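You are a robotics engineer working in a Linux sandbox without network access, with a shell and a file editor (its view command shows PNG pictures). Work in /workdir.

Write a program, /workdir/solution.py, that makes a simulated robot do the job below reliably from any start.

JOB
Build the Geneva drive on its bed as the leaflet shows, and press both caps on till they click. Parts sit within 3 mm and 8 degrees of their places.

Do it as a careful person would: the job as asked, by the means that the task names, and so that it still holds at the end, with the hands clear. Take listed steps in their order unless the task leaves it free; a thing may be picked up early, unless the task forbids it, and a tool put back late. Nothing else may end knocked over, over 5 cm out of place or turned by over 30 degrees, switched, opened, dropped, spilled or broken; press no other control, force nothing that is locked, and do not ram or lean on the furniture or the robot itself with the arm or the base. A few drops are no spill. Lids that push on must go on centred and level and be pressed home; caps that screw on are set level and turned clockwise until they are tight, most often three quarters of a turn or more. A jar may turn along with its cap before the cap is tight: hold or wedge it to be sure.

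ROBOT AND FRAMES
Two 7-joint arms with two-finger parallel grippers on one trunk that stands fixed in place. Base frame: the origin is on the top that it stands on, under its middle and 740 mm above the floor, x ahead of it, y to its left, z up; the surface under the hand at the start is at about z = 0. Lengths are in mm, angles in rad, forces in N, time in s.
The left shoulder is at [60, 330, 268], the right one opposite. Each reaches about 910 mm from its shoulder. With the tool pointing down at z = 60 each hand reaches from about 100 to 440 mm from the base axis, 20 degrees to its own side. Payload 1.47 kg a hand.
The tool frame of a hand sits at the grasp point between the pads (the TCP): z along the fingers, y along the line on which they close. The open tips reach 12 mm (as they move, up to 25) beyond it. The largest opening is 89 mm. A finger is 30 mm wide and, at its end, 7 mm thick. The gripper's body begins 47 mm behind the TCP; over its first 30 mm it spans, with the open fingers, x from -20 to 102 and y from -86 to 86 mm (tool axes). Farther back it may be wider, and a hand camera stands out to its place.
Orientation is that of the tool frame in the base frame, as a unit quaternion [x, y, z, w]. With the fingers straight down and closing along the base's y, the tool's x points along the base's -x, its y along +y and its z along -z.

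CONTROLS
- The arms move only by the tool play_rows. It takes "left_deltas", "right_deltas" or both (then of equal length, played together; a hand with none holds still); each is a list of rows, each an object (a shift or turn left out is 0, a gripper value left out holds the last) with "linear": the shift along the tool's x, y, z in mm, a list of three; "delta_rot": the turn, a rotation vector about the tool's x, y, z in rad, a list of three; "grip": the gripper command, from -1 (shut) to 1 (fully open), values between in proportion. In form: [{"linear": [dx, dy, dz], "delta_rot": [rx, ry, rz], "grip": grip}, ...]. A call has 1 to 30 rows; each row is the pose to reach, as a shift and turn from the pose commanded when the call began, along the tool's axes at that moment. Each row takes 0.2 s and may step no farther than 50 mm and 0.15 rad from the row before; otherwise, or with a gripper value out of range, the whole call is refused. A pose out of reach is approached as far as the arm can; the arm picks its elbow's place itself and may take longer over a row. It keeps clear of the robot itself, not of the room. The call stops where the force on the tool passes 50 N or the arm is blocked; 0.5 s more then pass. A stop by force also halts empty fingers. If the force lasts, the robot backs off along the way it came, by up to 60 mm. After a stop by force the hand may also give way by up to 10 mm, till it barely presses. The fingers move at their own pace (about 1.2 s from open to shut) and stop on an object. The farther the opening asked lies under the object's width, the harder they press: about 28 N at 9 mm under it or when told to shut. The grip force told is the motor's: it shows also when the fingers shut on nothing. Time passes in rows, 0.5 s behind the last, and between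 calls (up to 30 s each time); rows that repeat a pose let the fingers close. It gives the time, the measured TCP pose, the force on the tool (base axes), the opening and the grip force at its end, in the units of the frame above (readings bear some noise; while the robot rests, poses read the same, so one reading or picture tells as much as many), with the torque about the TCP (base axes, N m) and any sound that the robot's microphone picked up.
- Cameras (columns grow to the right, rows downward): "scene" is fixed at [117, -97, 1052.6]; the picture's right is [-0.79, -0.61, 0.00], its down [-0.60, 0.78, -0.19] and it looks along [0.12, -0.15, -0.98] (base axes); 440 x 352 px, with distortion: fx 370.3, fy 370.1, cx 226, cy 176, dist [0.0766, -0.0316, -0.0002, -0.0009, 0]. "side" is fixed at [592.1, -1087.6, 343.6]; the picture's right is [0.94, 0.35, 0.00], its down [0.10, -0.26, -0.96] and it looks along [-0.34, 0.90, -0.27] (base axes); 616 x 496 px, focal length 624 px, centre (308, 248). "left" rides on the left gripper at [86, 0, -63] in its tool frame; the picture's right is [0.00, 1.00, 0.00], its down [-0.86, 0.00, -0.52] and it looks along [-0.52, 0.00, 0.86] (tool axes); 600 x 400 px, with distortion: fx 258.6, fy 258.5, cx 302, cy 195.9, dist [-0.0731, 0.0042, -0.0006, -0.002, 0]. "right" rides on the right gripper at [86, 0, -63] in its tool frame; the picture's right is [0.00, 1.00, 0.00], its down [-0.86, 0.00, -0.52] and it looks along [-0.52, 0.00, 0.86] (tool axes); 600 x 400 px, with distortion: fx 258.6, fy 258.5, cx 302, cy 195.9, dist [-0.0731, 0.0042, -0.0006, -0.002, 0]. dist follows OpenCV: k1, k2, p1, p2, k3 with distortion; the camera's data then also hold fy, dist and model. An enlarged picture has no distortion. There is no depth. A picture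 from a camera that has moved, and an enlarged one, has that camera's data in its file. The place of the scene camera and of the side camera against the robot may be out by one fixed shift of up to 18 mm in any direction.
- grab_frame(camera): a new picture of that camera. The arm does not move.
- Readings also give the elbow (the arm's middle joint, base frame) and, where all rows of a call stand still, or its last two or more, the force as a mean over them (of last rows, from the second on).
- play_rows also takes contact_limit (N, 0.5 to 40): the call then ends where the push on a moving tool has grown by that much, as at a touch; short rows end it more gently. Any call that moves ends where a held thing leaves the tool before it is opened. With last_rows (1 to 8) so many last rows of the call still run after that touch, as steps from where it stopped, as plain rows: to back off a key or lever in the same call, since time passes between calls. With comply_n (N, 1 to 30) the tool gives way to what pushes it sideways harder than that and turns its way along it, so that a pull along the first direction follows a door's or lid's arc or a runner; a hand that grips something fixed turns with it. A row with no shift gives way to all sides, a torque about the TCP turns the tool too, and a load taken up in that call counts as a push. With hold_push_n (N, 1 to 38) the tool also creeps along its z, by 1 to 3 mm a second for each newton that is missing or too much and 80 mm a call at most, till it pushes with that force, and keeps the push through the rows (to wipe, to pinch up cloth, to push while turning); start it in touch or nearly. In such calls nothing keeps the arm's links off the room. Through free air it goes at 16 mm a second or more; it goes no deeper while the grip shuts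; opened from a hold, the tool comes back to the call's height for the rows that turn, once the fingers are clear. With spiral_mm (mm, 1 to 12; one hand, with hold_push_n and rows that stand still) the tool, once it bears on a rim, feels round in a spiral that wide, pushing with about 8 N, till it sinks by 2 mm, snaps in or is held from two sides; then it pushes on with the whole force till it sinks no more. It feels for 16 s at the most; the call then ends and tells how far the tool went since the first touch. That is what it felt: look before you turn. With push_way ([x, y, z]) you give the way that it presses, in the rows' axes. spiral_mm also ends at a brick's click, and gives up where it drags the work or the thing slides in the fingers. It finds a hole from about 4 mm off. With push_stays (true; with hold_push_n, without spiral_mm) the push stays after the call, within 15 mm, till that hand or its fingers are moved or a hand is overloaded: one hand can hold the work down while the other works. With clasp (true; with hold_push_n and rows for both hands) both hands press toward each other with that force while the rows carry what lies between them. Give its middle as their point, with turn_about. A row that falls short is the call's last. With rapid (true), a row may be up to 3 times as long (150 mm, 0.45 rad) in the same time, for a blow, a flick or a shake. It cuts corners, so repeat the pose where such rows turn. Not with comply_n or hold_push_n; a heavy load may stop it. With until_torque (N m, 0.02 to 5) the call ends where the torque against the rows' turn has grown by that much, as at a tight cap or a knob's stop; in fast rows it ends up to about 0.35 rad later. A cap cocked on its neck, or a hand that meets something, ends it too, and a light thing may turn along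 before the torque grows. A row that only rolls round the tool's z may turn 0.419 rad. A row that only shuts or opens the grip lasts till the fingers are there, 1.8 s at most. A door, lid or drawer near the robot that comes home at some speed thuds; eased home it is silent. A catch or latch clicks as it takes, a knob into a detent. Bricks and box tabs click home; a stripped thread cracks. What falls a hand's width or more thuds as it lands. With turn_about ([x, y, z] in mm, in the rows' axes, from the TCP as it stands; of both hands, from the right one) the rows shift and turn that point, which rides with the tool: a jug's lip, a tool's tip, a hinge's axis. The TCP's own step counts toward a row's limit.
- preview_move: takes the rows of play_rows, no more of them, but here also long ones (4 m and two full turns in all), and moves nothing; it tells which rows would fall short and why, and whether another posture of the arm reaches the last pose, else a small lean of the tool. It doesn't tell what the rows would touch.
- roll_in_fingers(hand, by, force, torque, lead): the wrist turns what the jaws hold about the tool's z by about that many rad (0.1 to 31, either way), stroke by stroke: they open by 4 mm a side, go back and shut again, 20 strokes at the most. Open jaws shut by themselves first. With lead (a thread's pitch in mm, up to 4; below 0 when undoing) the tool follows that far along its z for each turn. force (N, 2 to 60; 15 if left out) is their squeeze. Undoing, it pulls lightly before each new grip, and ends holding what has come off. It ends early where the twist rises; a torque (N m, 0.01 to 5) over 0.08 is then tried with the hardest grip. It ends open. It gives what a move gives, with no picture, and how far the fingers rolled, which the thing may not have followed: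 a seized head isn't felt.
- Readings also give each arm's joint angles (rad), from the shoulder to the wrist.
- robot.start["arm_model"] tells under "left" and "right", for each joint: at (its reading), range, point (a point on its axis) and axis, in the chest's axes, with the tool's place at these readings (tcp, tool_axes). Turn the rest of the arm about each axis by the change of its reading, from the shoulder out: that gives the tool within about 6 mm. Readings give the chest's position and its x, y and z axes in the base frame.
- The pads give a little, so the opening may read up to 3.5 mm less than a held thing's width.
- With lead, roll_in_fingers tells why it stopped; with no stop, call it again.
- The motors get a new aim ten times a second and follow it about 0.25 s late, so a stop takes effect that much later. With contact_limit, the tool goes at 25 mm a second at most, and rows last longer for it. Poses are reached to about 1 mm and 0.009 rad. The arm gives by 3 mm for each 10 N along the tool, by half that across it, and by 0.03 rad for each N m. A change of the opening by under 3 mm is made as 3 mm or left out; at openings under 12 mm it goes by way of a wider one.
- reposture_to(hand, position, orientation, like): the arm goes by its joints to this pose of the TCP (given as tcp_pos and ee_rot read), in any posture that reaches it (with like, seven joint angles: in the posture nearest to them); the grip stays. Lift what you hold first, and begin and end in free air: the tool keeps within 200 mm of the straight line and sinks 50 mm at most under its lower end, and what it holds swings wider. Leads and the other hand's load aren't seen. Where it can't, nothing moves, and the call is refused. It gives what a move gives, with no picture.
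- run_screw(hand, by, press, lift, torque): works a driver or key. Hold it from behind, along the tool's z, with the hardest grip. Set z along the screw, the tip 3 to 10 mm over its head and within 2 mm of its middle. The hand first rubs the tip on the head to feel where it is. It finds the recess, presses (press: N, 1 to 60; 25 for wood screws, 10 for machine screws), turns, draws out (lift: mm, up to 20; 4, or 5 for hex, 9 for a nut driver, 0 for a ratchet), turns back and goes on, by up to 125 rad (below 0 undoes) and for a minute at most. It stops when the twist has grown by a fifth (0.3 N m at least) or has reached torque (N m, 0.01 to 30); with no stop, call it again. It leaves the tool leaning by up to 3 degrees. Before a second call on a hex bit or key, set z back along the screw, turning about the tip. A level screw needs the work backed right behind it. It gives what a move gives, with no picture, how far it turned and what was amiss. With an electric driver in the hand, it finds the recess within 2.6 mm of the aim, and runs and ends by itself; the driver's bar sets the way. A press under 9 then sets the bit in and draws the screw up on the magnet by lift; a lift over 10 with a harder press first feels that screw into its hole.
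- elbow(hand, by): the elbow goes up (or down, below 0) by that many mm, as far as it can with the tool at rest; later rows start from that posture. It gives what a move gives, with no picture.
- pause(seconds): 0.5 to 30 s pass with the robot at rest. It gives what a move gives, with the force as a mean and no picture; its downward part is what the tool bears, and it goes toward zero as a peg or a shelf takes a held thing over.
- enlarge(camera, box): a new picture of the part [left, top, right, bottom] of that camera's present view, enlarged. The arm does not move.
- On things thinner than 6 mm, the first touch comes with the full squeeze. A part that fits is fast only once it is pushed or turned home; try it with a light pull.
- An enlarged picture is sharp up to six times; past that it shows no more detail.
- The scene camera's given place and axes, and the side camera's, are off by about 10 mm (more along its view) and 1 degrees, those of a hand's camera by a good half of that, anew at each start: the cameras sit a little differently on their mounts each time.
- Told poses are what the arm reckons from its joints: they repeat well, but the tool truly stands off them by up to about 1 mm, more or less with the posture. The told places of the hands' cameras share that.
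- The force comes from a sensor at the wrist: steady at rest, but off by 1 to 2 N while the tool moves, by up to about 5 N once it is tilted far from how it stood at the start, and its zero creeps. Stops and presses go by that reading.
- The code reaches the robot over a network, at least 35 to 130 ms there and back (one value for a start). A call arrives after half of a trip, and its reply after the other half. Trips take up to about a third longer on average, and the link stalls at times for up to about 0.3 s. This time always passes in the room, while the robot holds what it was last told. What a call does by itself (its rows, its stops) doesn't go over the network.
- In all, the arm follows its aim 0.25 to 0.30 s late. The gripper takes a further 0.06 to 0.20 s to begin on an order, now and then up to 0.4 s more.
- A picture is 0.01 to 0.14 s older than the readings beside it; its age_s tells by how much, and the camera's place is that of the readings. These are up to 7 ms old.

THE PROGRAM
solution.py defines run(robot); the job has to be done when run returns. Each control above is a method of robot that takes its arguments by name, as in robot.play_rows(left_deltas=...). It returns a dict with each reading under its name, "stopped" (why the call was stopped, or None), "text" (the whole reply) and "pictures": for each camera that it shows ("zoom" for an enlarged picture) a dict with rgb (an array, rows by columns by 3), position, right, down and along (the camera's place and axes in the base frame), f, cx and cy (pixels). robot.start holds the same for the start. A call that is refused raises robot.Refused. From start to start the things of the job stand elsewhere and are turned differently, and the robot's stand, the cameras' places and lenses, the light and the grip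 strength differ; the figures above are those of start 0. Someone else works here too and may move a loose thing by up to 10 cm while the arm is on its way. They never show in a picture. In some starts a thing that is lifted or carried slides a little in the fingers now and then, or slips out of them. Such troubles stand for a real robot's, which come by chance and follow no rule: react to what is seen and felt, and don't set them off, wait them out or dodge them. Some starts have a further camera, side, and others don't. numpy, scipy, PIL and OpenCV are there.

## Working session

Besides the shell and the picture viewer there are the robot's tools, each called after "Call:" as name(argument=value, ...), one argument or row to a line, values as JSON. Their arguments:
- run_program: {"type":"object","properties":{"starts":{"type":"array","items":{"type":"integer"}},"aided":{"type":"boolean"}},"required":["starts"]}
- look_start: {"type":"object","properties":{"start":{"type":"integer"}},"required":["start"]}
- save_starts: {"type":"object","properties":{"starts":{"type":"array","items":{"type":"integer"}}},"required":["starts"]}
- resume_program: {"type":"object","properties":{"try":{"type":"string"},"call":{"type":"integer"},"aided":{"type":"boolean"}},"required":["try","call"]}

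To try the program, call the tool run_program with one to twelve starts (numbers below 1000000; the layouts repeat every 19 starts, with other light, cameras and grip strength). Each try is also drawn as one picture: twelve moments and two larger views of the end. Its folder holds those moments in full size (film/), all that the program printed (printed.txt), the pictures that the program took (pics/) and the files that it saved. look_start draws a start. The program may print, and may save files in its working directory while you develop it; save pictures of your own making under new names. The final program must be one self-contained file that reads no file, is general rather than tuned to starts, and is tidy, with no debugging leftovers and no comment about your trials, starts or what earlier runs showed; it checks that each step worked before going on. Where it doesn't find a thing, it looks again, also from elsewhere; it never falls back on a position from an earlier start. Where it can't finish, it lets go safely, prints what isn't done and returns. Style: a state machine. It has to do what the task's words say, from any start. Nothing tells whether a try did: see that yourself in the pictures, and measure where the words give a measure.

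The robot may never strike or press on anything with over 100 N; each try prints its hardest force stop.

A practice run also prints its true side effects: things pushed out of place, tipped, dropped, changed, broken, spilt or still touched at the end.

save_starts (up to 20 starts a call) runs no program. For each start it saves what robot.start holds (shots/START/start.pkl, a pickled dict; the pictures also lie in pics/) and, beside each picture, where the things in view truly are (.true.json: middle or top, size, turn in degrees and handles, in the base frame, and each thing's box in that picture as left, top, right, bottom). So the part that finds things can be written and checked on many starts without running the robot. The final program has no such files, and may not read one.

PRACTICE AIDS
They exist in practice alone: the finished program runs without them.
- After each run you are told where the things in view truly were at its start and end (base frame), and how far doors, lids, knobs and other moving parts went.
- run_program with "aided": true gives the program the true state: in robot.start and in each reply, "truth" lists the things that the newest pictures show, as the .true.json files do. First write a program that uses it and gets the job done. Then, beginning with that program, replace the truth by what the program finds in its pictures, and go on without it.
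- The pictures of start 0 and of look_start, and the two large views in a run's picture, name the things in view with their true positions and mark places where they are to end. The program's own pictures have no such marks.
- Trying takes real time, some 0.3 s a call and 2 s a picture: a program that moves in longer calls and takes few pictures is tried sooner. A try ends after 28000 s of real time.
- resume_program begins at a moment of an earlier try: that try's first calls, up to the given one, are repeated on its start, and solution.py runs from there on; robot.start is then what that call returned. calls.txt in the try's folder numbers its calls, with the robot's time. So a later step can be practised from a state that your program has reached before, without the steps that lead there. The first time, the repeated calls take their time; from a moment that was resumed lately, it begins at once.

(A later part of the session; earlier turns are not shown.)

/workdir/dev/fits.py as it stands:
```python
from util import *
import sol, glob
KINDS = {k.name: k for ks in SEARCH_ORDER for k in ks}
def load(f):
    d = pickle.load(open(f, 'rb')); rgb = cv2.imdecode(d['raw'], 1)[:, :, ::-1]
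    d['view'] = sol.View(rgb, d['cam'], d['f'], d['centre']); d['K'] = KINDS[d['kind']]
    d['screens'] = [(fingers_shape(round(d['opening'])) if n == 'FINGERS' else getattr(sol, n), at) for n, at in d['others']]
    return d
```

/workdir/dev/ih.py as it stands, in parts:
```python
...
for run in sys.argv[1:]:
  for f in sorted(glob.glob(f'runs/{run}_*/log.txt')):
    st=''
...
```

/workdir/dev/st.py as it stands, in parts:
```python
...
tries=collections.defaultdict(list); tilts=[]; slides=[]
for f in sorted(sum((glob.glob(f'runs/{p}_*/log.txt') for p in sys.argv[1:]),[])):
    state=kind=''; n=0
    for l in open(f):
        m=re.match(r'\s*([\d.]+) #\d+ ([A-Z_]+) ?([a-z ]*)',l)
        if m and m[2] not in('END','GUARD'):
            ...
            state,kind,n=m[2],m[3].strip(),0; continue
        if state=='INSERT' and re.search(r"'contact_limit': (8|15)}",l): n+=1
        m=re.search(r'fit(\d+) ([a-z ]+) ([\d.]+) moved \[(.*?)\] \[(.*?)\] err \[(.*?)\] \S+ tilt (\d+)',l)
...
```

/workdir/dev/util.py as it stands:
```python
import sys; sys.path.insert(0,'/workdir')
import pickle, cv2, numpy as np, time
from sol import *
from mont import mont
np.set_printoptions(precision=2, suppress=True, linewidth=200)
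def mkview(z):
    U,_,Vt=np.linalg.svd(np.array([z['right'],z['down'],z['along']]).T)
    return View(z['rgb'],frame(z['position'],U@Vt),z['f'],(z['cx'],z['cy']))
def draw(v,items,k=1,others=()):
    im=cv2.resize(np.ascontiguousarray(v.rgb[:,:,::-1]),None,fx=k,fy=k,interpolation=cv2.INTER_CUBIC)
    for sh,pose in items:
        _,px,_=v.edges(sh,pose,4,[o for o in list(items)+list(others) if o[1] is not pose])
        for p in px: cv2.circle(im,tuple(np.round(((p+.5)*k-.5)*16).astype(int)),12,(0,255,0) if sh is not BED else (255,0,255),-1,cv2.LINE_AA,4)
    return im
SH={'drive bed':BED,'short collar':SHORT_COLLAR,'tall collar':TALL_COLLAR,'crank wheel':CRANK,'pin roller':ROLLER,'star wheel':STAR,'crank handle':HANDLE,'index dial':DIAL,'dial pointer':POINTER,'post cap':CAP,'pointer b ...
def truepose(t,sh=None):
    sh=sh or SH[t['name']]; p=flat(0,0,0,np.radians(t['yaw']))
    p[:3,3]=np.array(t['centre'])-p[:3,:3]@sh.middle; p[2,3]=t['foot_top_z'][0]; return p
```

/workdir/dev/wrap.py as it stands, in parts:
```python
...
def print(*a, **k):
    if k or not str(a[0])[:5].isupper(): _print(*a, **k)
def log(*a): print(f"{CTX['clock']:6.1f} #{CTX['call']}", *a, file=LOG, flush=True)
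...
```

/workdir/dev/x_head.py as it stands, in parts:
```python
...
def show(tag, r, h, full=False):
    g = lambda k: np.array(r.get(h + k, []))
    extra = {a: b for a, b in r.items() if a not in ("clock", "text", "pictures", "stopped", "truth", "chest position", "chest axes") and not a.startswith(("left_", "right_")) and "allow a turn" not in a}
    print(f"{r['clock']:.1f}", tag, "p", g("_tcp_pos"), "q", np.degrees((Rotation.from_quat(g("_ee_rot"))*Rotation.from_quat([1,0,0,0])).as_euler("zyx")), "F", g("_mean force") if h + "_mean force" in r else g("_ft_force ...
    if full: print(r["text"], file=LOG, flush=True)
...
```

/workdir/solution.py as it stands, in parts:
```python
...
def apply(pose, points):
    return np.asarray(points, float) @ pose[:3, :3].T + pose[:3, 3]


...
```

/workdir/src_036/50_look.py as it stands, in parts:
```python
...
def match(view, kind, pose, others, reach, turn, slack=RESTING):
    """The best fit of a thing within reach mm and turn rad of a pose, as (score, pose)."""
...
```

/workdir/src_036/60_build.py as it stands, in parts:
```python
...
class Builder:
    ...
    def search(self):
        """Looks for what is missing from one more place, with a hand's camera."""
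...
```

```bash
cd /workdir; cat > dev/pt.py <<'EOF'
from fits import *
import sys,re
for d in sorted(sum((glob.glob(f'runs/{p}_*') for p in sys.argv[1:]),[])):
    state=kind=''; n=0; fit=None; out=[]; hs=[]
    for l in open(d+'/log.txt'):
        m=re.match(r'\s*([\d.]+) #\d+ ([A-Z_]+) ?([a-z ]*)',l)
        if m and m[2] not in('END','GUARD'):
            if state=='INSERT' and kind=='pointer':
                e=pickle.load(open(f'{d}/fit{fit:03d}.pkl','rb')); loc=inv(e['tool'])@e['pose']
                side=(loc[:3,:3]@[-1,0,0])
                tilt=np.degrees(np.arcsin(e['tool'][2,0]))
                print(d[5:].replace('_start',':'), 'tip' if side[0]>.5 else 'back' if side[0]<-.5 else 'side', f'tilt {tilt:.0f} n {n}', ' '.join(hs))
            state,kind,n,hs=m[2],m[3].strip(),0,[]; continue
        if state=='INSERT' and re.search(r"'contact_limit': (8|15)}",l):
            n+=1; hs.append(re.search(r'rel (\[.*?\])',l)[1].replace('  ',' ').replace('[ ','['))
        m=re.search(r'fit(\d+) pointer',l)
        if m and state=='ALIGN': fit=int(m[1])
EOF
python3 dev/pt.py 029 033 034 035 036 | sort -k2,2 -k6,6n | cut -c1-150
```

```text
029:102 back tilt 1 n 1 [-0.6 0.1 3.5]
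029:103 back tilt 1 n 1 [-0.1 0.1 3.9]
029:104 back tilt 11 n 1 [-0. -0.3 4.2]
029:106 back tilt 1 n 1 [-0.1 -0.3 3.8]
029:107 back tilt 1 n 1 [0.1 0.2 3.6]
029:108 back tilt 0 n 1 [-0.  0.3 4.9]
033:116 back tilt 2 n 1 [-0.6 -0.1 3.4]
033:117 back tilt 2 n 1 [0.2 0.1 4. ]
033:118 back tilt -0 n 1 [-0.6 0.2 3.9]
034:103 back tilt -1 n 1 [-0.3 0.2 3.5]
034:108 back tilt 0 n 1 [-0.5 0.3 4.4]
034:121 back tilt 1 n 1 [-0.5 -0.1 2.9]
034:123 back tilt 9 n 1 [-0.5 0.5 3.5]
034:125 back tilt -0 n 1 [0.9 0.6 4.5]
034:125 back tilt 0 n 1 [2.7 -0.  6.7]
034:126 back tilt 2 n 1 [-0.4 0.1 4. ]
035:132 back tilt -0 n 1 [-0.5 -0.7 3.4]
035:134 back tilt 1 n 1 [-0.9 -0.4 4.1]
035:136 back tilt 1 n 1 [-0.4 -0.2 4.6]
035:137 back tilt 1 n 1 [-0.  0.1 4.2]
035:138 back tilt 1 n 1 [-0.5 -0.1 4.3]
035:140 back tilt 1 n 1 [-0.3 0.3 3.6]
035:141 back tilt -1 n 1 [0.1 0.2 3.6]
035:142 back tilt 11 n 1 [-0.2 -0.4 4.2]
036:144 back tilt 1 n 1 [-0.5 0.  4.2]
036:149 back tilt 1 n 1 [-0.1 0.3 4. ]
036:150 back tilt 1 n 1 [-0.3 -0.  3.4]
036:151 back tilt -0 n 1 [0.1 0.1 4. ]
036:153 back tilt 1 n 1 [-0.  0.2 3.6]
036:155 back tilt 0 n 1 [-0.6 0.  4.2]
029:100 back tilt 0 n 2 [-0.2 -0.4 12.6] [-0.1 -0.1 3.7]
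033:113 back tilt 1 n 2 [0.2 0.2 13.3] [-0.2 0.  4.6]
033:115 back tilt 1 n 2 [-0.4 0.4 12.5] [-0.5 -0.2 3.9]
033:121 back tilt 0 n 2 [-0.  0.7 13. ] [-0.3 0.4 3.1]
033:123 back tilt 12 n 2 [-0. -0.4 12.7] [0. -0.4 4.8]
035:135 back tilt 1 n 2 [-0.5 0.5 12.4] [-0.8 -0.1 4.2]
036:145 back tilt 0 n 2 [0. -0.7 13.5] [0.4 -0.  4.4]
036:146 back tilt 1 n 2 [-0.2 -0.3 12.6] [-1.1 0.4 3.7]
034:130 back tilt 0 n 3 [-0.3 -0.4 12.5] [-0.2 0.2 12.9] [-0.2 0.2 4.1]
029:111 back tilt 0 n 4 [-0.3 -0.3 13.7] [-0.4 -0.3 12.8] [1.1 -0.4 14.7] [-0.7 0.2 3.8]
033:112 back tilt 1 n 4 [0.3 0.2 13.5] [-0.4 0.2 12.7] [1.3 -0.7 14.7] [0.4 0.1 3.5]
034:131 back tilt 0 n 4 [-0.4 0.1 13.1] [-0.2 -0. 12.7] [0.6 -0.7 14.1] [0.2 0.2 3.8]
036:154 back tilt 0 n 6 [-0.6 0.2 12.9] [-0.2 0.5 12.6] [0.4 0.7 13.3] [-1.6 0.6 13.7] [0.1 0.9 14. ] [-0.6 -0.4 4.3]
029:101 tip tilt -20 n 1 [-0.7 -0.1 4.4]
029:105 tip tilt 1 n 1 [-0.1 0.3 4.8]
029:110 tip tilt 0 n 1 [-0.2 -0.1 4.3]
033:109 tip tilt 3 n 1 [-0.1 -0.1 3.5]
033:114 tip tilt 4 n 1 [1.2 0.8 7.8]
033:120 tip tilt -20 n 1 [-0.8 -0.  4.8]
034:101 tip tilt -20 n 1 [-0.6 0.5 4.2]
034:114 tip tilt 1 n 1 [-0.4 -0.5 4.2]
034:128 tip tilt 2 n 1 [-0.  0.4 3.7]
034:129 tip tilt 1 n 1 [-0. -0.2 4.1]
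035:139 tip tilt -20 n 1 [-0.6 0.3 3.9]
036:147 tip tilt 20 n 1 [1.5 -1.5 4.6]
036:147 tip tilt 5 n 1 [1. 0.6 4.1]
036:148 tip tilt 3 n 1 [-0.2 -0.2 4.2]
036:152 tip tilt 1 n 2 [-0.3 0.4 12.2] [-0. 0. 4.]
035:143 tip tilt 2 n 5 [-0.9 -0.2 13.6] [-0.6 0.1 13.3] [0.2 -0.2 13.2] [-1.3 -0. 13.3] [0.2 0.2 4.2]
035:133 tip tilt 2 n 6 [1.  1.2 13.9] [-1.2 1.1 12.2] [0.8 0.4 12.9] [-1.1 0.7 12.8] [0.  2.1 14. ] [0. -0.5 3.9]
036:147 tip tilt 1 n 8 [-0.1 -0.7 13.1] [0.4 -0.4 14.5] [1.5 -0.6 14.3] [-3.7 -0.3 11.6] [0.6 1.3 13.8] [0.3 -2.6 13.4] [4.1 -0.6 13.6] [-5.4 -0.1 4.8
```

```bash
cd /workdir; cat dev/x_head.py; cat build.sh dbuild.sh; cat > dev/stuck.py <<'EOF'
import sys,glob,re,numpy as np
D={'short collar':61,'tall collar':61,'crank wheel':53,'roller':12,'star wheel':44,'handle':10,'dial':10,'pointer':15,'cap':9.5}
for d in sorted(sum((glob.glob(f'runs/{p}_*') for p in sys.argv[1:]),[])):
    state=kind=''; hs=[]
    for l in open(d+'/log.txt'):
        m=re.match(r'\s*([\d.]+) #\d+ ([A-Z_]+) ?([a-z ]*)',l)
        if m and m[2] not in('END','GUARD'):
            if state=='INSERT' and len(hs)>1: print(kind[:5], d[5:].replace('_start',':'), hs[0][0], hs[0][2], ' '.join(f'{h[1]:.1f}' for h in hs))
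            state,kind,hs=m[2],m[3].strip(),[]; continue
        if state=='INSERT' and re.search(r"'contact_limit': (8|15)}",l) and 'rel' in l:
            hs.append((l.split()[1], D[kind]-float(re.search(r'rel \[(.*?)\]',l)[1].split()[2]), l.split()[3]))
EOF
python3 dev/stuck.py 033 034 035 036 | sort
```

```text
import numpy as np, time
from scipy.spatial.transform import Rotation
np.set_printoptions(precision=2, suppress=True, linewidth=250)
LOG = open("log.txt", "w")
def show(tag, r, h, full=False):
    g = lambda k: np.array(r.get(h + k, []))
    extra = {a: b for a, b in r.items() if a not in ("clock", "text", "pictures", "stopped", "truth", "chest position", "chest axes") and not a.startswith(("left_", "right_")) and "allow a turn" not in a}
    print(f"{r['clock']:.1f}", tag, "p", g("_tcp_pos"), "q", np.degrees((Rotation.from_quat(g("_ee_rot"))*Rotation.from_quat([1,0,0,0])).as_euler("zyx")), "F", g("_mean force") if h + "_mean force" in r else g("_ft_force"), "T", g("_ft_torque") * 100, "o", g("_opening"), r.get("stopped") or "", extra or "", file=LOG, flush=True)
    if full: print(r["text"], file=LOG, flush=True)
def rows(robot, h, L, tag="", full=False, **k):
    R = [dict(linear=list(map(float, l[:3])), delta_rot=list(map(float, l[3:6])) or [0, 0, 0]) for l in L]
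    r = robot.play_rows(**{h + "_deltas": R}, **k); show(f"{tag} {L[-1]} {k}", r, h, full); return r
#!/bin/sh
cd /workdir; cat src/*.py > solution.py; cp solution.py sol.py
#!/bin/sh
cd /workdir; ./build.sh; cat sol.py dev/wrap.py > solution.py; python3 -m pyflakes sol.py 2>/dev/null; python3 -c "import sol"
cap 036:147 #475 r 3.0 2.4 2.2 2.5 1.8 1.9 0.0 1.2
cap 036:147 #527 r 2.5 2.5 -0.4 3.3
cap 036:149 #498 r 2.8 6.4
crank 034:101 #160 r 2.2 10.7
crank 034:123 #217 r 1.8 11.0
crank 035:139 #153 r 2.8 11.8
crank 035:143 #243 l 2.7 11.2
crank 036:152 #155 r 3.0 11.2
dial 034:126 #349 r 2.5 10.1
dial 035:135 #293 r 2.4 2.7 2.7 10.1
handl 035:142 #278 r 1.5 9.2
point 033:112 #403 r 1.5 2.3 0.3 11.5
point 033:113 #295 l 1.7 10.4
point 033:115 #334 r 2.5 11.1
point 033:121 #325 r 2.0 11.9
point 033:123 #330 r 2.3 10.2
point 034:130 #312 r 2.5 2.1 10.9
point 034:131 #329 r 1.9 2.3 0.9 11.2
point 035:133 #317 r 1.1 2.8 2.1 2.2 1.0 11.1
point 035:135 #343 r 2.6 10.8
point 035:143 #407 l 1.4 1.7 1.8 1.7 10.8
point 036:145 #352 r 1.5 10.6
point 036:146 #312 r 2.4 11.3
point 036:147 #381 r 1.9 0.5 0.7 3.4 1.2 1.6 1.4 10.2
point 036:152 #322 r 2.8 11.0
point 036:154 #411 r 2.1 2.4 1.7 1.3 1.0 10.7
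rolle 033:112 #262 r 2.2 2.3 0.4 10.7
rolle 034:126 #232 r 2.9 2.7 0.7 10.7
rolle 035:134 #218 r 1.6 1.9 0.4 10.7
rolle 036:150 #200 r 2.5 2.2 0.7 9.3
short 034:131 #90 r 2.9 11.3
short 035:136 #90 r 2.9 7.9
short 035:139 #86 r 2.7 10.9
short 036:147 #93 r 3.5 10.5
short 036:155 #90 r 3.1 2.4 3.1 2.8 0.7 10.7
tall  033:112 #182 r 2.8 2.7 1.0 11.0
tall  033:118 #152 l 2.7 10.5
tall  034:128 #160 r 2.2 2.4 9.0
tall  034:131 #127 r 2.8 11.2
tall  035:138 #120 r 2.9 2.5 9.4
tall  036:150 #126 r 2.7 11.2
tall  036:154 #207 r 2.9 11.0
```

```bash
cd /workdir; cat > dev/x_stir.py <<'EOF'

def run(robot):
    r = robot.start
    h = "left" if r["left_grip_force"] > r["right_grip_force"] else "right"
    S = dict(r=r)
    def pos(): return np.array(S["r"][h + "_tcp_pos"])
    R0 = Rotation.from_quat(r[h + "_ee_rot"])
    def play(P, tag="", **k):
        R = Rotation.from_quat(S["r"][h + "_ee_rot"]); p = pos()
        S["r"] = robot.play_rows(**{h + "_deltas": [dict(linear=R.inv().apply(q - p).tolist(), delta_rot=(R.inv() * R0).as_rotvec().tolist() if tag in ("up", "over") else [0, 0, 0]) for q in P]}, **k)
        show(tag, S["r"], h)
    def down(by, **k):
        n = int(abs(by)) + 1; p = pos()
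        play([p - (0, 0, by * (i + 1) / n) for i in range(n)], "slide", comply_n=1, **k)
    def stir(radius):
        p = pos(); T = np.arange(1, 13) * np.pi / 3
        play([p + (radius * np.cos(t), radius * np.sin(t), -0.5 - 0.2 * t) for t in T] + [p - (0, 0, 3.2)], "stir", contact_limit=15)
    p0 = pos(); rng = np.random.default_rng(1); out = []
    for trial in range(TRIALS):
        if trial:
            p = pos(); play([np.r_[p[:2], p[2] + (p0[2] + 8 - p[2]) * k / 4] for k in range(1, 5)], "up")
            a = rng.uniform(0, 6.28); off = rng.uniform(0.3, 1.3) * np.array([np.cos(a), np.sin(a)])
            play([p0 + np.r_[off, 7], p0 + np.r_[off, 5.5]], "over", contact_limit=5)
            down(pos()[2] - p0[2] + DEEP, contact_limit=8)
        res = [pos()[2] - p0[2]]
        for k in range(3):
            if pos()[2] < p0[2] - 2.5: break
            stir(1.2); res.append(pos()[2] - p0[2])
            down(max(pos()[2] - p0[2] + DEEP, 1), contact_limit=8); res.append(pos()[2] - p0[2])
        out.append(" ".join(f"{z:.1f}" for z in res))
    print(" | ".join(out))
EOF
(cat dev/x_head.py; echo "TRIALS, DEEP = 24, 7"; cat dev/x_stir.py) > solution.py; ls runs/036_start147/calls.txt; sed -n '378,384p' runs/036_start147/calls.txt | cut -c1-150
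```

```text
runs/036_start147/calls.txt
378 479.1 s enlarge
379 479.4 s enlarge
380 480.6 s play_rows
381 483.1 s play_rows
382 484.2 s play_rows
383 484.3 s enlarge
384 484.6 s enlarge
```

Call:
resume_program(
  try="036_start147",
  call=381,
)

```text
start 147: the program ran to its end; ended at 657 s after 89 calls; force stops 0; side effects: gd pointer is still touched; picture: runs/037_start147/film.png
truly, at the start (base frame, mm): drive bed middle [330.0, -370.0, 38.0], turned 120.0 degrees; short collar middle [266.0, 134.0, 4.0], turned -169.0 degrees; tall collar middle [561.0, -151.0, 9.0], turned 132.0 degrees; crank wheel middle [-40.0, -214.0, 22.0], turned -51.0 degrees; pin roller middle [326.0, -20.0, 5.0], turned 95.0 degrees; star wheel middle [505.0, -270.0, 17.0], turned -52.0 degrees; crank handle middle [111.0, -17.0, 20.0], turned 168.0 degrees; index dial middle [409.0, -45.0, 5.0], turned 119.0 degrees; dial pointer middle [212.0, 60.0, 33.0], turned -65.0 degrees; post cap middle [261.0, -166.0, 8.0], turned -128.0 degrees; post cap middle [478.0, -449.0, 8.0], turned 127.0 degrees; leaflet middle [518.0, 98.0, 133.0], turned -48.0 degrees; pointer block middle [212.0, 61.0, 11.0], turned -65.0 degrees
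truly, at the end (base frame, mm): drive bed middle [330.0, -370.0, 38.0], turned 120.0 degrees; short collar middle [356.0, -415.0, 19.0], turned 108.0 degrees; tall collar middle [321.0, -355.0, 24.0], turned -156.0 degrees; crank wheel middle [356.0, -415.0, 45.0], turned -60.0 degrees; pin roller middle [374.0, -445.0, 36.0], turned -14.0 degrees; star wheel middle [321.0, -355.0, 49.0], turned -60.0 degrees; crank handle middle [363.0, -427.0, 76.0], turned -60.0 degrees; index dial middle [321.0, -354.0, 61.0], turned 120.0 degrees; dial pointer middle [296.0, -310.0, 47.0], turned 120.0 degrees; post cap middle [261.0, -166.0, 8.0], turned -128.0 degrees; post cap middle [478.0, -449.0, 8.0], turned 127.0 degrees; pointer block middle [212.0, 61.0, 11.0], turned -65.0 degrees; leaflet middle [518.0, 98.0, 133.0], turned -48.0 degrees
0.0 -3.5 -6.9 | -6.4 | 1.0 -0.2 -0.4 -3.3 -6.6 | -7.5 | 0.0 -3.5 -6.4 | -6.7 | -0.2 -3.1 -6.5 | -6.5 | -7.6 | -0.1 -3.7 -6.7 | 0.0 -2.9 -6.9 | -7.3 | -7.0 | 0.0 -3.8 -5.8 | -7.6 | -7.2 | -6.9 | -6.5 | -6.2 | -0.1 -3.1 -7.2 | -7.8 | -7.2 | -6.8 | -0.6 -3.7 -6.0
```

```bash
cd /workdir; (cat dev/x_head.py; echo "TRIALS, DEEP = 20, 4.5"; cat dev/x_stir.py) > solution.py
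```

```text
(no output)
```

Call:
resume_program(
  try="036_start147",
  call=475,
)

```text
start 147: the program ran to its end; ended at 969 s after 177 calls; force stops 0; side effects: gd cap0 is still touched; picture: runs/038_start147/film.png
truly, at the start (base frame, mm): drive bed middle [330.0, -370.0, 38.0], turned 120.0 degrees; short collar middle [266.0, 134.0, 4.0], turned -169.0 degrees; tall collar middle [561.0, -151.0, 9.0], turned 132.0 degrees; crank wheel middle [-40.0, -214.0, 22.0], turned -51.0 degrees; pin roller middle [326.0, -20.0, 5.0], turned 95.0 degrees; star wheel middle [505.0, -270.0, 17.0], turned -52.0 degrees; crank handle middle [111.0, -17.0, 20.0], turned 168.0 degrees; index dial middle [409.0, -45.0, 5.0], turned 119.0 degrees; dial pointer middle [212.0, 60.0, 33.0], turned -65.0 degrees; post cap middle [261.0, -166.0, 8.0], turned -128.0 degrees; post cap middle [478.0, -449.0, 8.0], turned 127.0 degrees; leaflet middle [518.0, 98.0, 133.0], turned -48.0 degrees; pointer block middle [212.0, 61.0, 11.0], turned -65.0 degrees
truly, at the end (base frame, mm): drive bed middle [328.0, -370.0, 38.0], turned 121.0 degrees; crank wheel middle [355.0, -415.0, 45.0], turned -58.0 degrees; pin roller middle [373.0, -445.0, 36.0], turned -13.0 degrees; star wheel middle [318.0, -355.0, 49.0], turned -59.0 degrees; crank handle middle [362.0, -427.0, 76.0], turned -58.0 degrees; index dial middle [319.0, -355.0, 61.0], turned 121.0 degrees; dial pointer middle [297.0, -317.0, 50.0], turned 121.0 degrees; post cap middle [355.0, -415.0, 76.0], turned 144.0 degrees; post cap middle [478.0, -449.0, 8.0], turned 127.0 degrees
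0.0 -0.3 -0.2 -0.3 -0.1 -0.3 -0.1 | -0.1 -0.3 -0.2 -0.3 -0.1 -0.3 -0.1 | 0.0 -0.2 -0.1 -0.2 -0.1 -0.2 -0.1 | -0.3 -0.5 -0.4 -0.5 -0.4 -0.5 -0.4 | 5.1 1.6 -0.2 -0.4 -0.3 -0.4 -0.3 | -0.2 -0.3 -0.2 -0.3 -0.2 -0.4 -0.2 | 4.4 0.8 -0.2 -0.4 -0.3 -0.4 -0.3 | -0.3 -0.5 -0.4 -0.5 -0.4 -0.5 -0.4 | -0.3 -0.5 -0.3 -0.5 -0.3 -0.5 -0.3 | -0.6 -0.7 -0.6 -0.7 -0.6 -0.7 -0.6 | -0.1 -0.3 -0.2 -0.3 -0.2 -0.3 -0.2 | 4.7 1.2 -0.5 -0.6 -0.5 -0.6 -0.5 | -0.3 -0.4 -0.3 -0.4 -0.3 -0.4 -0.3 | 5.3 1.5 -0.5 -0.6 -0.5 -0.6 -0.5 | -0.2 -0.3 -0.2 -0.3 -0.2 -0.3 -0.3 | -0.3 -0.4 -0.4 -0.4 -0.4 -0.5 -0.4 | -0.3 -0.5 -0.4 -0.5 -0.4 -0.5 -0.4 | -0.3 -0.4 -0.3 -0.7 -0.6 -0.7 -0.6 | -0.3 -0.6 -0.4 -0.6 -0.4 -0.6 -0.4 | 4.8 1.6 -0.7 -0.8 -0.7 -0.8 -0.7
```

Call:
resume_program(
  try="036_start155",
  call=90,
)

```text
start 155: the program ran to its end; ended at 229 s after 69 calls; force stops 0; side effects: gd short is still touched; picture: runs/039_start155/film.png
truly, at the start (base frame, mm): drive bed middle [357.0, -209.0, 38.0], turned -45.0 degrees; short collar middle [238.0, 141.0, 4.0], turned 98.0 degrees; tall collar middle [237.0, -307.0, 9.0], turned -94.0 degrees; crank wheel middle [100.0, -154.0, 22.0], turned -145.0 degrees; pin roller middle [92.0, 124.0, 5.0], turned -66.0 degrees; star wheel middle [530.0, -321.0, 17.0], turned -45.0 degrees; crank handle middle [191.0, -234.0, 20.0], turned -23.0 degrees; index dial middle [254.0, -18.0, 5.0], turned -128.0 degrees; dial pointer middle [356.0, -3.0, 33.0], turned -30.0 degrees; post cap middle [411.0, -91.0, 8.0], turned -1.0 degrees; post cap middle [415.0, -537.0, 8.0], turned 176.0 degrees; leaflet middle [584.0, 12.0, 133.0], turned -40.0 degrees; pointer block middle [355.0, -2.0, 11.0], turned -30.0 degrees
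truly, at the end (base frame, mm): drive bed middle [357.0, -209.0, 38.0], turned -45.0 degrees; short collar middle [320.0, -172.0, 73.0], turned 109.0 degrees; tall collar middle [237.0, -307.0, 9.0], turned -94.0 degrees; crank wheel middle [100.0, -154.0, 22.0], turned -145.0 degrees; pin roller middle [92.0, 124.0, 5.0], turned -66.0 degrees; star wheel middle [530.0, -321.0, 17.0], turned -45.0 degrees; crank handle middle [191.0, -234.0, 20.0], turned -23.0 degrees; index dial middle [254.0, -18.0, 5.0], turned -128.0 degrees; dial pointer middle [356.0, -3.0, 33.0], turned -30.0 degrees; post cap middle [411.0, -91.0, 8.0], turned -1.0 degrees; post cap middle [415.0, -537.0, 8.0], turned 176.0 degrees; pointer block middle [355.0, -2.0, 11.0], turned -30.0 degrees; leaflet middle [584.0, 12.0, 133.0], turned -40.0 degrees
0.0 -3.3 -4.2 | -4.8 | 0.8 0.3 -2.3 -4.8 -5.6 | -4.7 | -3.9 | -4.1 | -3.8 | -4.9 | -4.6 | -3.5 | -3.3 | -2.0 -6.6 -6.6 | -4.5 | -1.9 -6.6 -6.6 | -4.9 | -3.0 | -4.0 | -3.7 | -3.2 | -2.3 -7.2 -7.3
```

Call:
resume_program(
  try="036_start150",
  call=200,
)

```text
start 150: the program ran to its end; ended at 382 s after 77 calls; force stops 0; side effects: gd roller is still touched; picture: runs/040_start150/film.png
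truly, at the start (base frame, mm): drive bed middle [494.0, -196.0, 38.0], turned -11.0 degrees; short collar middle [435.0, 21.0, 4.0], turned 84.0 degrees; tall collar middle [455.0, 159.0, 9.0], turned -11.0 degrees; crank wheel middle [253.0, 54.0, 22.0], turned -107.0 degrees; pin roller middle [350.0, 61.0, 5.0], turned 32.0 degrees; star wheel middle [810.0, 41.0, 17.0], turned 92.0 degrees; crank handle middle [190.0, 163.0, 20.0], turned -97.0 degrees; index dial middle [535.0, -1.0, 5.0], turned 55.0 degrees; dial pointer middle [380.0, 134.0, 34.0], turned 4.0 degrees; post cap middle [562.0, 155.0, 8.0], turned -174.0 degrees; post cap middle [693.0, -144.0, 8.0], turned 128.0 degrees; pointer block middle [378.0, 134.0, 11.0], turned 4.0 degrees; leaflet middle [605.0, 324.0, 133.0], turned 4.0 degrees
truly, at the end (base frame, mm): drive bed middle [494.0, -196.0, 38.0], turned -11.0 degrees; short collar middle [442.0, -186.0, 19.0], turned 62.0 degrees; tall collar middle [511.0, -199.0, 24.0], turned -8.0 degrees; crank wheel middle [443.0, -187.0, 45.0], turned 168.0 degrees; pin roller middle [409.0, -179.0, 42.0], turned -42.0 degrees; star wheel middle [810.0, 41.0, 17.0], turned 92.0 degrees; crank handle middle [190.0, 163.0, 20.0], turned -97.0 degrees; index dial middle [535.0, -1.0, 5.0], turned 55.0 degrees; dial pointer middle [380.0, 134.0, 34.0], turned 4.0 degrees; post cap middle [562.0, 155.0, 8.0], turned -174.0 degrees; post cap middle [693.0, -144.0, 8.0], turned 128.0 degrees; pointer block middle [378.0, 134.0, 11.0], turned 4.0 degrees
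0.0 -3.3 -4.0 | -5.3 | -0.2 -3.4 -4.2 | -4.5 | -0.3 -3.0 -4.2 | -5.0 | -4.9 | 1.7 1.6 1.3 1.3 1.4 0.8 0.9 | 1.1 1.1 1.2 0.9 1.0 0.9 0.7 | -4.0 | -5.2 | -4.2 | -5.2 | -1.3 -4.5 -5.9 | -4.7 | -5.2 | -3.6 | -4.5 | -4.6 | -4.3
```

```bash
cd /workdir; sed -n '1,4p;33,42p' runs/038_start147/log.txt | sed 's/  */ /g' | cut -c1-170; echo; grep -n "" runs/040_start150/log.txt | sed -n '25,34p' | sed 's/  */ /g' | cut -c1-170
```

```text
595.1 stir p [ 354.2 -414.9 95.9] q [-43.69 -1. -0.28] F [-1.7 1.3 9.6] T [-12. -2. 0.] o 19.6 
596.9 slide p [ 354. -414.7 96. ] q [-43.69 -1.11 -0.32] F [-0.3 0.7 2.5] T [-9. 0. 0.] o 19.6 stopped in row 5 (right hand): the force on the tool changed by as much as 
600.1 stir p [ 354.2 -414.7 95.9] q [-43.69 -1.21 -0.36] F [-3.2 1.7 8.6] T [-8. 7. 1.] o 19.6 
601.5 slide p [ 354.1 -414.7 96.1] q [-43.69 -1.15 -0.21] F [-0.2 0.7 1.6] T [-8. 2. 0.] o 19.6 stopped in row 4 (right hand): the force on the tool changed by as much as
663.9 slide p [ 354.7 -414.6 95.8] q [-43.69 -0.77 -0.55] F [-0.2 0.8 1.8] T [-8. 2. 0.] o 19.6 stopped in row 5 (right hand): the force on the tool changed by as much as
665.3 up p [ 354.3 -414.5 103.5] q [-43.69 -1.15 -0.21] F [0. 0.8 0.3] T [-11. 0. 0.] o 19.6 
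666.4 over p [ 354. -416. 102.6] q [-43.69 -1.11 -0.32] F [0.1 0.5 0.1] T [-7. 1. 0.] o 19.6 
667.9 slide p [ 354.5 -415.5 101.3] q [-43.69 -0.66 -0.51] F [-0.4 0.9 0.8] T [-6. -2. 0.] o 19.6 stopped in row 5 (right hand): the force on the tool changed by as much 
671.1 stir p [ 354.4 -415.1 97.8] q [-43.58 -0.64 -0.26] F [-0.6 3.9 0.7] T [-1. 2. 0.] o 19.6 
673.1 slide p [ 354.3 -415.1 96. ] q [-43.69 -0.66 -0.51] F [-0.6 1. 1.1] T [-6. 1. 0.] o 19.6 stopped in row 7 (right hand): the force on the tool changed by as much as 
676.3 stir p [ 354.5 -414.9 95.8] q [-43.69 -0.66 -0.51] F [-3.1 2.1 8.4] T [-5. 4. 0.] o 19.6 
677.8 slide p [ 354.4 -414.8 95.9] q [-43.69 -0.66 -0.51] F [-0.4 0.5 2.3] T [-7. -2. 0.] o 19.6 stopped in row 5 (right hand): the force on the tool changed by as much a
681.0 stir p [ 354.5 -414.8 95.8] q [-43.69 -0.66 -0.51] F [-3.6 1.4 8.7] T [-8. 7. 0.] o 19.6 
682.5 slide p [ 354.5 -414.7 95.9] q [-43.69 -0.66 -0.51] F [-0.3 0.7 1.8] T [-7. -1. 0.] o 19.6 stopped in row 5 (right hand): the force on the tool changed by as much a

25:285.9 up p [ 406.2 -180.4 76. ] q [-10. -1.86 -1.08] F [-0.6 -0.1 0. ] T [ 1. -9. -1.] o 12.1 
26:286.9 over p [ 405.7 -178.3 73.6] q [-10. -1.86 -1.08] F [-0.3 -0.1 0.2] T [ 3. -4. 0.] o 12.1 
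27:289.3 slide p [ 406.4 -177.8 69.8] q [-10. -1.86 -1.08] F [-0.7 -0.2 1.3] T [ 2. -6. -1.] o 12.1 stopped in row 10 (right hand): the force on the tool changed by as mu
28:292.5 stir p [ 407. -177.4 69.7] q [-10.01 -2.08 -1.22] F [-1. -0.2 6.7] T [-4. -7. 0.] o 12.1 
29:294.0 slide p [ 406.6 -177.2 69.4] q [-10. -1.98 -1.09] F [-1. 0.1 1.8] T [-3. -2. -1.] o 12.1 stopped in row 5 (right hand): the force on the tool changed by as much 
30:297.2 stir p [ 408.1 -176.6 69.4] q [-10. -2.09 -1.1 ] F [-0.9 -0.3 6.8] T [-3. -3. 0.] o 12.1 
31:298.6 slide p [ 407.8 -176.4 69.5] q [-10. -1.97 -1.21] F [-0.8 0. 1.5] T [-1. -4. 0.] o 12.1 stopped in row 5 (right hand): the force on the tool changed by as much a
32:301.8 stir p [ 408.9 -175.8 68.9] q [-10.01 -2.08 -1.22] F [-1.1 -0.7 7.4] T [ 3. -2. -1.] o 12.1 
33:303.2 slide p [ 408.7 -175.5 69. ] q [-10. -1.97 -1.21] F [-0.9 -0.3 1.6] T [ 3. -4. -1.] o 12.1 stopped in row 5 (right hand): the force on the tool changed by as muc
34:304.6 up p [ 408.9 -175.7 75.9] q [-10. -1.97 -1.21] F [-0.2 0.2 0. ] T [-2. -2. -1.] o 12.1 
```

View /workdir/runs/038_start147/film.png

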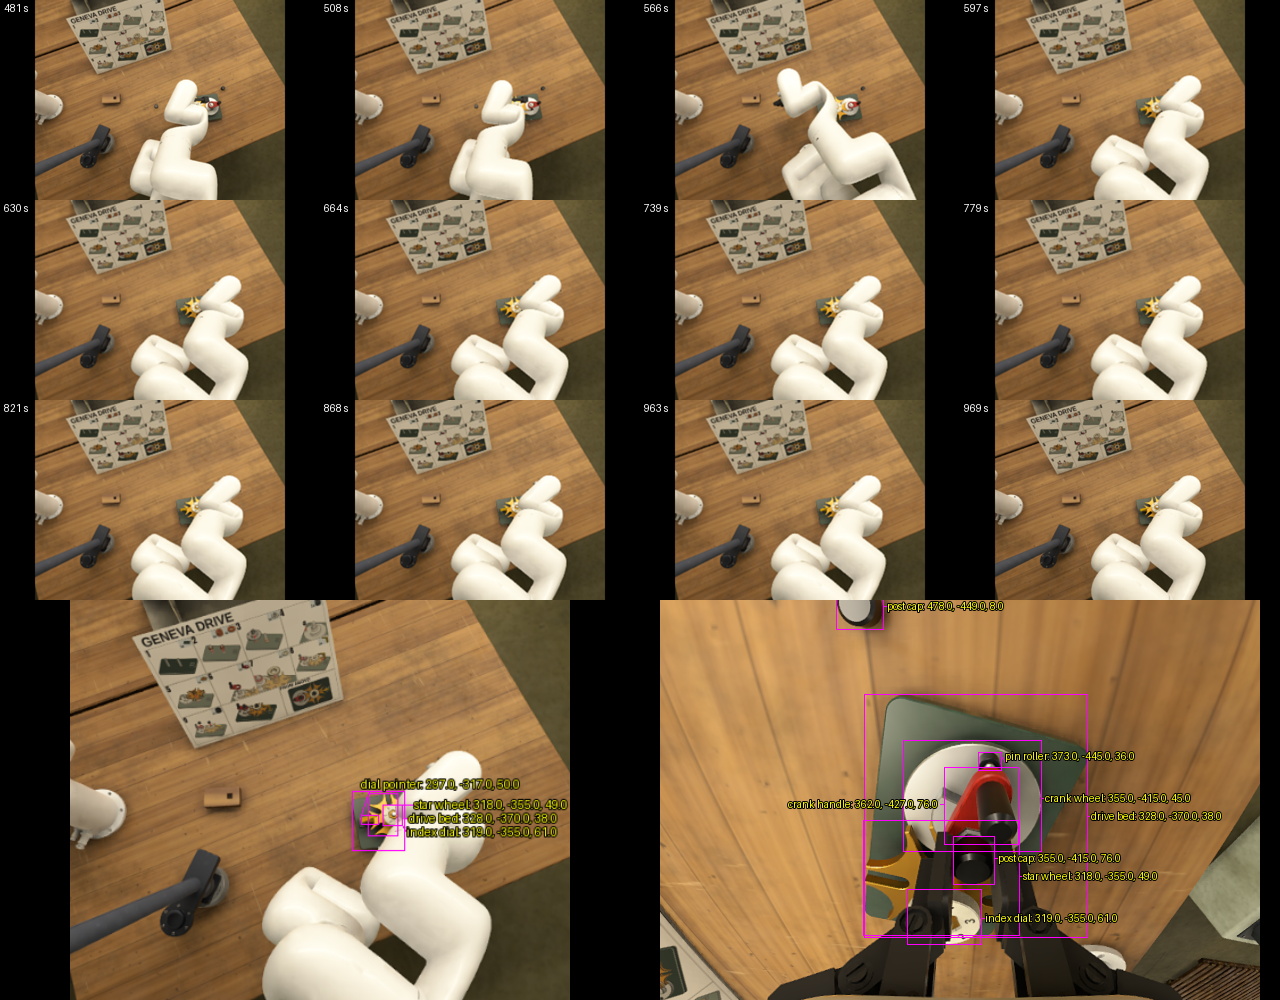

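```bash
cd /workdir; cat > dev/chk.py <<'EOF'
import sys,glob,re,numpy as np,collections
S=collections.defaultdict(list)
for d in sorted(sum((glob.glob(f'runs/{p}_*') for p in sys.argv[1:]),[])):
    state=''
    for l in open(d+'/log.txt'):
        m=re.match(r'\s*([\d.]+) #\d+ ([A-Z_]+) ?([a-z ]*)',l)
        if m: state=m[2]; continue
        m=re.search(r'fit(\d+) ([a-z ]+) ([\d.]+) moved \[(.*?)\] \[(.*?)\] err \[(.*?)\] \S+ tilt (\d+)',l)
        if m and m[2]!='bed' and state in('CHECK','INSPECT'):
            e=np.array(m[6].split(),float); mv=np.array(m[4].split(),float)
            good=int(m[7])<5 and np.linalg.norm(e-mv)<3.5
            S[state,m[2],good].append((float(m[3]),np.linalg.norm(mv[:2]),mv[2],d[5:].replace('_start',':')+':'+m[1]))
for k,v in sorted(S.items()):
    s=np.array([x[:3] for x in v]); 
    if k[2]: print(k[:2],len(v),'score',np.sort(s[:,0])[:4],'med',np.median(s[:,0]).round(2),'xy max',np.sort(s[:,1])[-2:].round(1),'z',s[:,2].min(),s[:,2].max())
    else: print('  BAD',k[:2],[(x[0],round(float(x[1]),1),float(x[2]),x[3]) for x in v])
EOF
python3 dev/chk.py 028 029 033 034 035 036; cat src/45_pilot.py src/22_fit.py
```

```text
('CHECK', 'crank wheel') 193 score [0.61 0.62 0.63 0.64] med 0.74 xy max [1.5 1.7] z -0.6 0.9
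('CHECK', 'dial') 64 score [0.75 0.75 0.75 0.75] med 0.79 xy max [0.4 0.4] z -0.4 0.7
  BAD ('CHECK', 'handle') [(0.7, 1.5, 0.2, '028:50:138'), (0.76, 0.9, 1.4, '029:102:77'), (0.75, 1.3, 0.6, '029:107:78'), (0.71, 1.4, 0.5, '029:108:84'), (0.77, 1.3, 0.2, '029:110:73'), (0.69, 1.4, 0.8, '029:111:71'), (0.71, 1.4, 0.5, '033:118:81'), (0.54, 0.7, 1.4, '034:101:74'), (0.72, 1.3, 0.9, '034:103:83'), (0.76, 1.7, -0.5, '034:114:97'), (0.75, 0.7, 1.2, '034:121:71'), (0.81, 1.3, 1.2, '034:131:76'), (0.75, 1.3, 1.1, '035:132:72'), (0.75, 1.0, 1.2, '035:138:75'), (0.71, 1.5, 0.7, '035:141:83'), (0.58, 0.7, 1.3, '035:143:96'), (0.72, 1.0, 1.1, '036:155:81')]
('CHECK', 'handle') 47 score [0.72 0.72 0.73 0.73] med 0.78 xy max [0.6 0.7] z -1.0 0.7
  BAD ('CHECK', 'pointer') [(0.55, 2.4, -1.1, '036:147:121')]
('CHECK', 'pointer') 63 score [0.61 0.63 0.63 0.63] med 0.7 xy max [1.6 2.6] z -0.0 3.0
  BAD ('CHECK', 'roller') [(0.79, 0.1, 0.8, '028:42:83')]
('CHECK', 'roller') 63 score [0.66 0.66 0.68 0.69] med 0.75 xy max [0.3 0.4] z -0.2 0.8
  BAD ('CHECK', 'short collar') [(0.8, 0.1, 0.6, '029:103:49')]
('CHECK', 'short collar') 65 score [0.66 0.72 0.73 0.73] med 0.79 xy max [0.6 0.8] z -0.1 1.3
('CHECK', 'star wheel') 128 score [0.66 0.68 0.69 0.7 ] med 0.76 xy max [0.8 0.8] z 0.0 1.5
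  BAD ('CHECK', 'tall collar') [(0.79, 0.5, 0.7, '028:42:43'), (0.8, 0.5, 1.0, '028:49:50'), (0.83, 0.3, 0.4, '029:108:44')]
('CHECK', 'tall collar') 63 score [0.68 0.7  0.7  0.71] med 0.77 xy max [0.6 0.7] z -0.1 1.6
('INSPECT', 'dial') 61 score [0.71 0.71 0.72 0.72] med 0.77 xy max [0.6 0.8] z -0.4 1.0
  BAD ('INSPECT', 'handle') [(0.85, 1.7, -0.3, '029:102:112'), (0.73, 0.8, 2.2, '029:107:113'), (0.79, 1.4, -0.8, '029:108:119'), (0.59, 1.5, -0.3, '029:110:113'), (0.64, 1.3, 1.0, '029:111:112'), (0.77, 1.1, 0.9, '033:118:116'), (0.58, 0.7, 0.4, '034:101:115'), (0.71, 1.5, 0.6, '034:103:118'), (0.66, 0.9, -1.3, '034:114:152'), (0.77, 1.5, 0.7, '034:121:106'), (0.75, 1.2, 0.9, '034:131:117'), (0.77, 1.3, 1.1, '035:132:107'), (0.75, 0.7, 0.3, '035:138:110'), (0.73, 1.7, 0.7, '035:141:118'), (0.82, 1.8, -0.9, '035:143:139'), (0.84, 1.9, 0.6, '036:155:116')]
('INSPECT', 'handle') 45 score [0.71 0.72 0.75 0.78] med 0.83 xy max [1.  1.4] z -1.1 0.5
  BAD ('INSPECT', 'pointer') [(0.13, 0.1, -0.2, '036:147:165')]
('INSPECT', 'pointer') 60 score [0.53 0.59 0.6  0.6 ] med 0.74 xy max [2.4 2.7] z -0.2 2.5


# ------------------------------------------------------------------ moving about


class Trouble(Exception):
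    """A step didn't work."""


def viewpoints(arm, target, distance, turn=0.0, aside=0.0):
    """Tool poses from which the camera has a point ahead of it (or that far aside), the most upright first."""
    bearing = arm.linkage.polar(frame(target))[0]
    for (tilt, share), change in product(((0, 1), (0, 0.6), (0.4, 0.6), (0.8, 0.4), (1.1, 0.2)), (1, 1.25, 0.8, 1.5)):
        axes = pointing_down(bearing + share * turn, tilt)
        yield frame(target - axes @ apply(arm.mount, (aside, 0, distance * change)), axes)


class Pilot:
    """Takes one arm at a time over the bench, with the other one folded away."""

    def __init__(self, bench):
        self.bench = bench

    def route(self, arm, goal, opening=None):
        """A clear way to a pose that the robot agrees to, or None."""
        routes = self.bench.room(arm).routes(goal, opening or arm.opening, self.bench.held)
        return next(filter(arm.can, islice(routes, 12)), None)

    def stow(self, arm):
        """Folds an arm away at its own side."""
        if arm.stowed:
            return
        high = arm.polar()
        high[1:3] = min(high[1], 520), 420
        arm.follow(self.bench.leaflet.known and self.route(arm, arm.rest) or arm.swing(high, arm.linkage.polar(arm.rest)))
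        arm.repose(arm.rest, STOWED)
        arm.stowed = True

    def travel(self, arm, goal, opening=None):
        """Takes an arm to a pose; tells whether there is a clear way to it."""
        if arm.stowed:
            self.stow(self.bench.other(arm))
            arm.stowed = False
        poses = self.route(arm, goal, opening)
        if poses is None:
            arm.barred.append(goal)
            return False
        self.follow(arm, poses, opening)
        return True

    def follow(self, arm, poses, opening=None):
        arrived, reason = arm.follow(poses, opening), arm.reply["stopped"]
        if reason:
            raise Trouble(reason)
        if arm.contorted and not self.bench.held:
            self.stow(arm)
        if arm.stowed or not arrived:
            arm.barred.append(poses[-1])
            raise Trouble("the arm fell short")

    def skim(self, arm, goal):
        """Carries the held part toward a goal at its present height, as far as the bench is bare."""
        bench, part, room = self.bench, self.bench.held, self.bench.room(arm)
        end, rise = arm.linkage.polar(goal), bench.cruise - part.shape.lowest(part.pose)
        end[2] = arm.pose[2, 3]

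        def clear(tool):
            ball = np.r_[apply(tool @ part.local, part.shape.middle)[:2], 10, part.shape.radius + 40]
            return gap_to_boxes(BED, bench.bed.pose, ball[None]) > 0 and all(
                room.gap(pose, arm.opening, part) > 12 and room.reaches_easily(pose) for pose in [tool, *ascent(tool, rise)[::-3]])

        poses = list(takewhile(clear, arm.swing(end)))
        if poses and arm.can(poses):
            self.follow(arm, poses)

    def go(self, arm, goal, opening=None):
        if not self.travel(arm, goal, opening):
            raise Trouble("there is no clear way")

    def descend(self, arm, poses):
        """Takes a hand down among the things, feeling for whatever may be in its way."""
        if not (arm.can(poses) and arm.play(poses, contact_limit=5)):
            arm.barred.append(poses[-1])
            raise Trouble(arm.reply["stopped"] or "the arm can't get down there")

    def rise(self, arm, plumb=False):
        """Takes a hand, and what it holds, up above the things."""
        held = self.bench.held
        by = self.bench.cruise - (held.shape.lowest(held.pose) if held else arm.pose[2, 3] - 25)
        if by > 0:
            arm.play(ascent(arm.pose, by, by if plumb else 3))

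    def face(self, arm, target, *manner):
        """Brings an arm's camera to look at a point; tells whether there is a place to do so from."""
        room, fixtures = self.bench.room(arm), self.bench.fixtures(arm)

        def serves(pose):
            sight = np.c_[np.linspace(target, (pose @ arm.mount)[:3, 3], 16)[3:], np.zeros(13)]
            return (pose[2, 3] > self.bench.cruise + 30 and gap_between(sight, fixtures) > -8
                    and room.gap(pose, WIDEST) > 15 and room.reaches_easily(pose) and room.bend(pose) > 0.4)

        poses = filter(serves, viewpoints(arm, target, *manner))
        return any(self.travel(arm, pose, WIDEST) for pose in islice(poses, 3))


def nudged(pose, step, pivot):
    """The pose shifted by step[:3] and turned by step[3:] about the pivot."""
    turn = spin(step[3:])
    return frame(turn @ (pose[:3, 3] - pivot) + pivot + step[:3], turn @ pose[:3, :3])


def pixel_jacobian(view, points, normals, pivot):
    """How far each edge point moves along its normal as its body shifts and turns about the pivot."""
    local = (points - view.eye) @ view.pose[:3, :3]
    push = np.c_[normals, -(normals * local[:, :2]).sum(1) / local[:, 2]] * view.f / local[:, 2:]
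    push = push @ view.pose[:3, :3].T
    return np.c_[push, np.cross(points - pivot, push)]


def settle(jacobian, offsets, clarity, stiffness, drift, widths):
    """The step that lays most edge points on edges, found with an ever narrower tolerance."""
    step = np.zeros(jacobian.shape[1])
    for width in widths:
        pull = clarity * np.exp(-0.5 * ((offsets - (jacobian @ step)[:, None]) / width) ** 2)
        total = pull.sum(1) + 1e-9
        weight = total / (total + 0.3) / width ** 2
        step = np.linalg.solve(jacobian.T * weight @ jacobian + stiffness,
                               jacobian.T @ (weight * (pull * offsets).sum(1) / total) - stiffness @ drift)
    return step


def support(view, shape, pose, others=()):
    """The share of the shape's edges that the picture backs; less if few of them are in view."""
    _, pixels, normals = view.edges(shape, pose, 4, others)
    if len(pixels) < 8:
        return 0.0
    offsets, clarity = view.peaks(pixels, normals, 4)
    near = np.abs(offsets) < max(1.2, 0.35 * view.scale(pose[:3, 3]))
    return float((clarity * near).max(1).sum() / max(len(pixels), 30))


def refine(view, shape, pose, slack, others=()):
    """Fits the pose to the edges in the view; slack is how far each of its six figures may be off."""
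    stiffness = np.diag(1 / np.asarray(slack, float) ** 2)
    first = pose
    for widths in (np.geomspace(4, 1, 8), np.geomspace(1.5, 0.7, 6), np.full(4, 0.7)):
        pivot = apply(pose, shape.middle)
        points, pixels, normals = view.edges(shape, pose, 4, others)
        if not len(points):
            break
        drift = np.r_[pivot - apply(first, shape.middle), rotvec(pose @ inv(first))]
        step = settle(pixel_jacobian(view, points, normals, pivot), *view.peaks(pixels, normals, 8), stiffness, drift, widths)
        pose = nudged(pose, step, pivot)
    return pose


def sweep(view, shape, poses, reach, others=(), size=40):
    """Slides each pose by up to reach mm across the picture; gives (score, pose) of its best place."""
    centre = apply(poses[0], shape.middle)
    scale = view.scale(centre)
    shrink = min(1.0, size / (shape.radius * scale))
    slide = int(reach * scale * shrink) + 1
    half = slide + int(2.2 * shape.radius * scale * shrink) + 2
    origin = view.project(centre) - half / shrink
    tone = cv2.GaussianBlur(view.tone, (0, 0), 0.5 / shrink) if shrink < 0.7 else view.tone
    patch = cv2.warpAffine(tone, np.c_[np.eye(2) * shrink, -origin * shrink], (2 * half + 1,) * 2, borderMode=cv2.BORDER_REPLICATE)
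    dx, dy = cv2.Sobel(patch, -1, 1, 0, scale=0.125), cv2.Sobel(patch, -1, 0, 1, scale=0.125)
    xx, xy, yy = (dx * dx).sum(2), (dx * dy).sum(2), (dy * dy).sum(2)
    maps = []
    for angle in np.arange(12) * np.pi / 12:
        c, s = np.cos(angle), np.sin(angle)
        across = c * c * xx + 2 * c * s * xy + s * s * yy
        maps.append(((across / (xx + yy + 1e-9)) ** 4 * across / (across + 0.04 ** 2)).astype(np.float32))
    found = []
    for pose in poses:
        _, pixels, normals = view.edges(shape, pose, 2.5 / shrink, others)
        cells = np.round((pixels - origin) * shrink).astype(int) - slide
        bins = np.round(np.arctan2(normals[:, 1], normals[:, 0]) / (np.pi / 12)).astype(int) % 12
        inside = ((cells >= 0) & (cells <= 2 * (half - slide))).all(1)
        total = np.zeros((2 * slide + 1,) * 2, np.float32)
        for (u, v), k in zip(cells[inside], bins[inside]):
            total += maps[k][v:v + 2 * slide + 1, u:u + 2 * slide + 1]
        _, best, _, at = cv2.minMaxLoc(total)
        middle = apply(pose, shape.middle)
        moved = view.on_plane(view.project(middle) + (np.array(at) - slide) / shrink, middle[2])[0]
        found.append((best / max(inside.sum(), 20), shifted(pose, moved - middle)))
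    return sorted(found, key=lambda item: -item[0])
```

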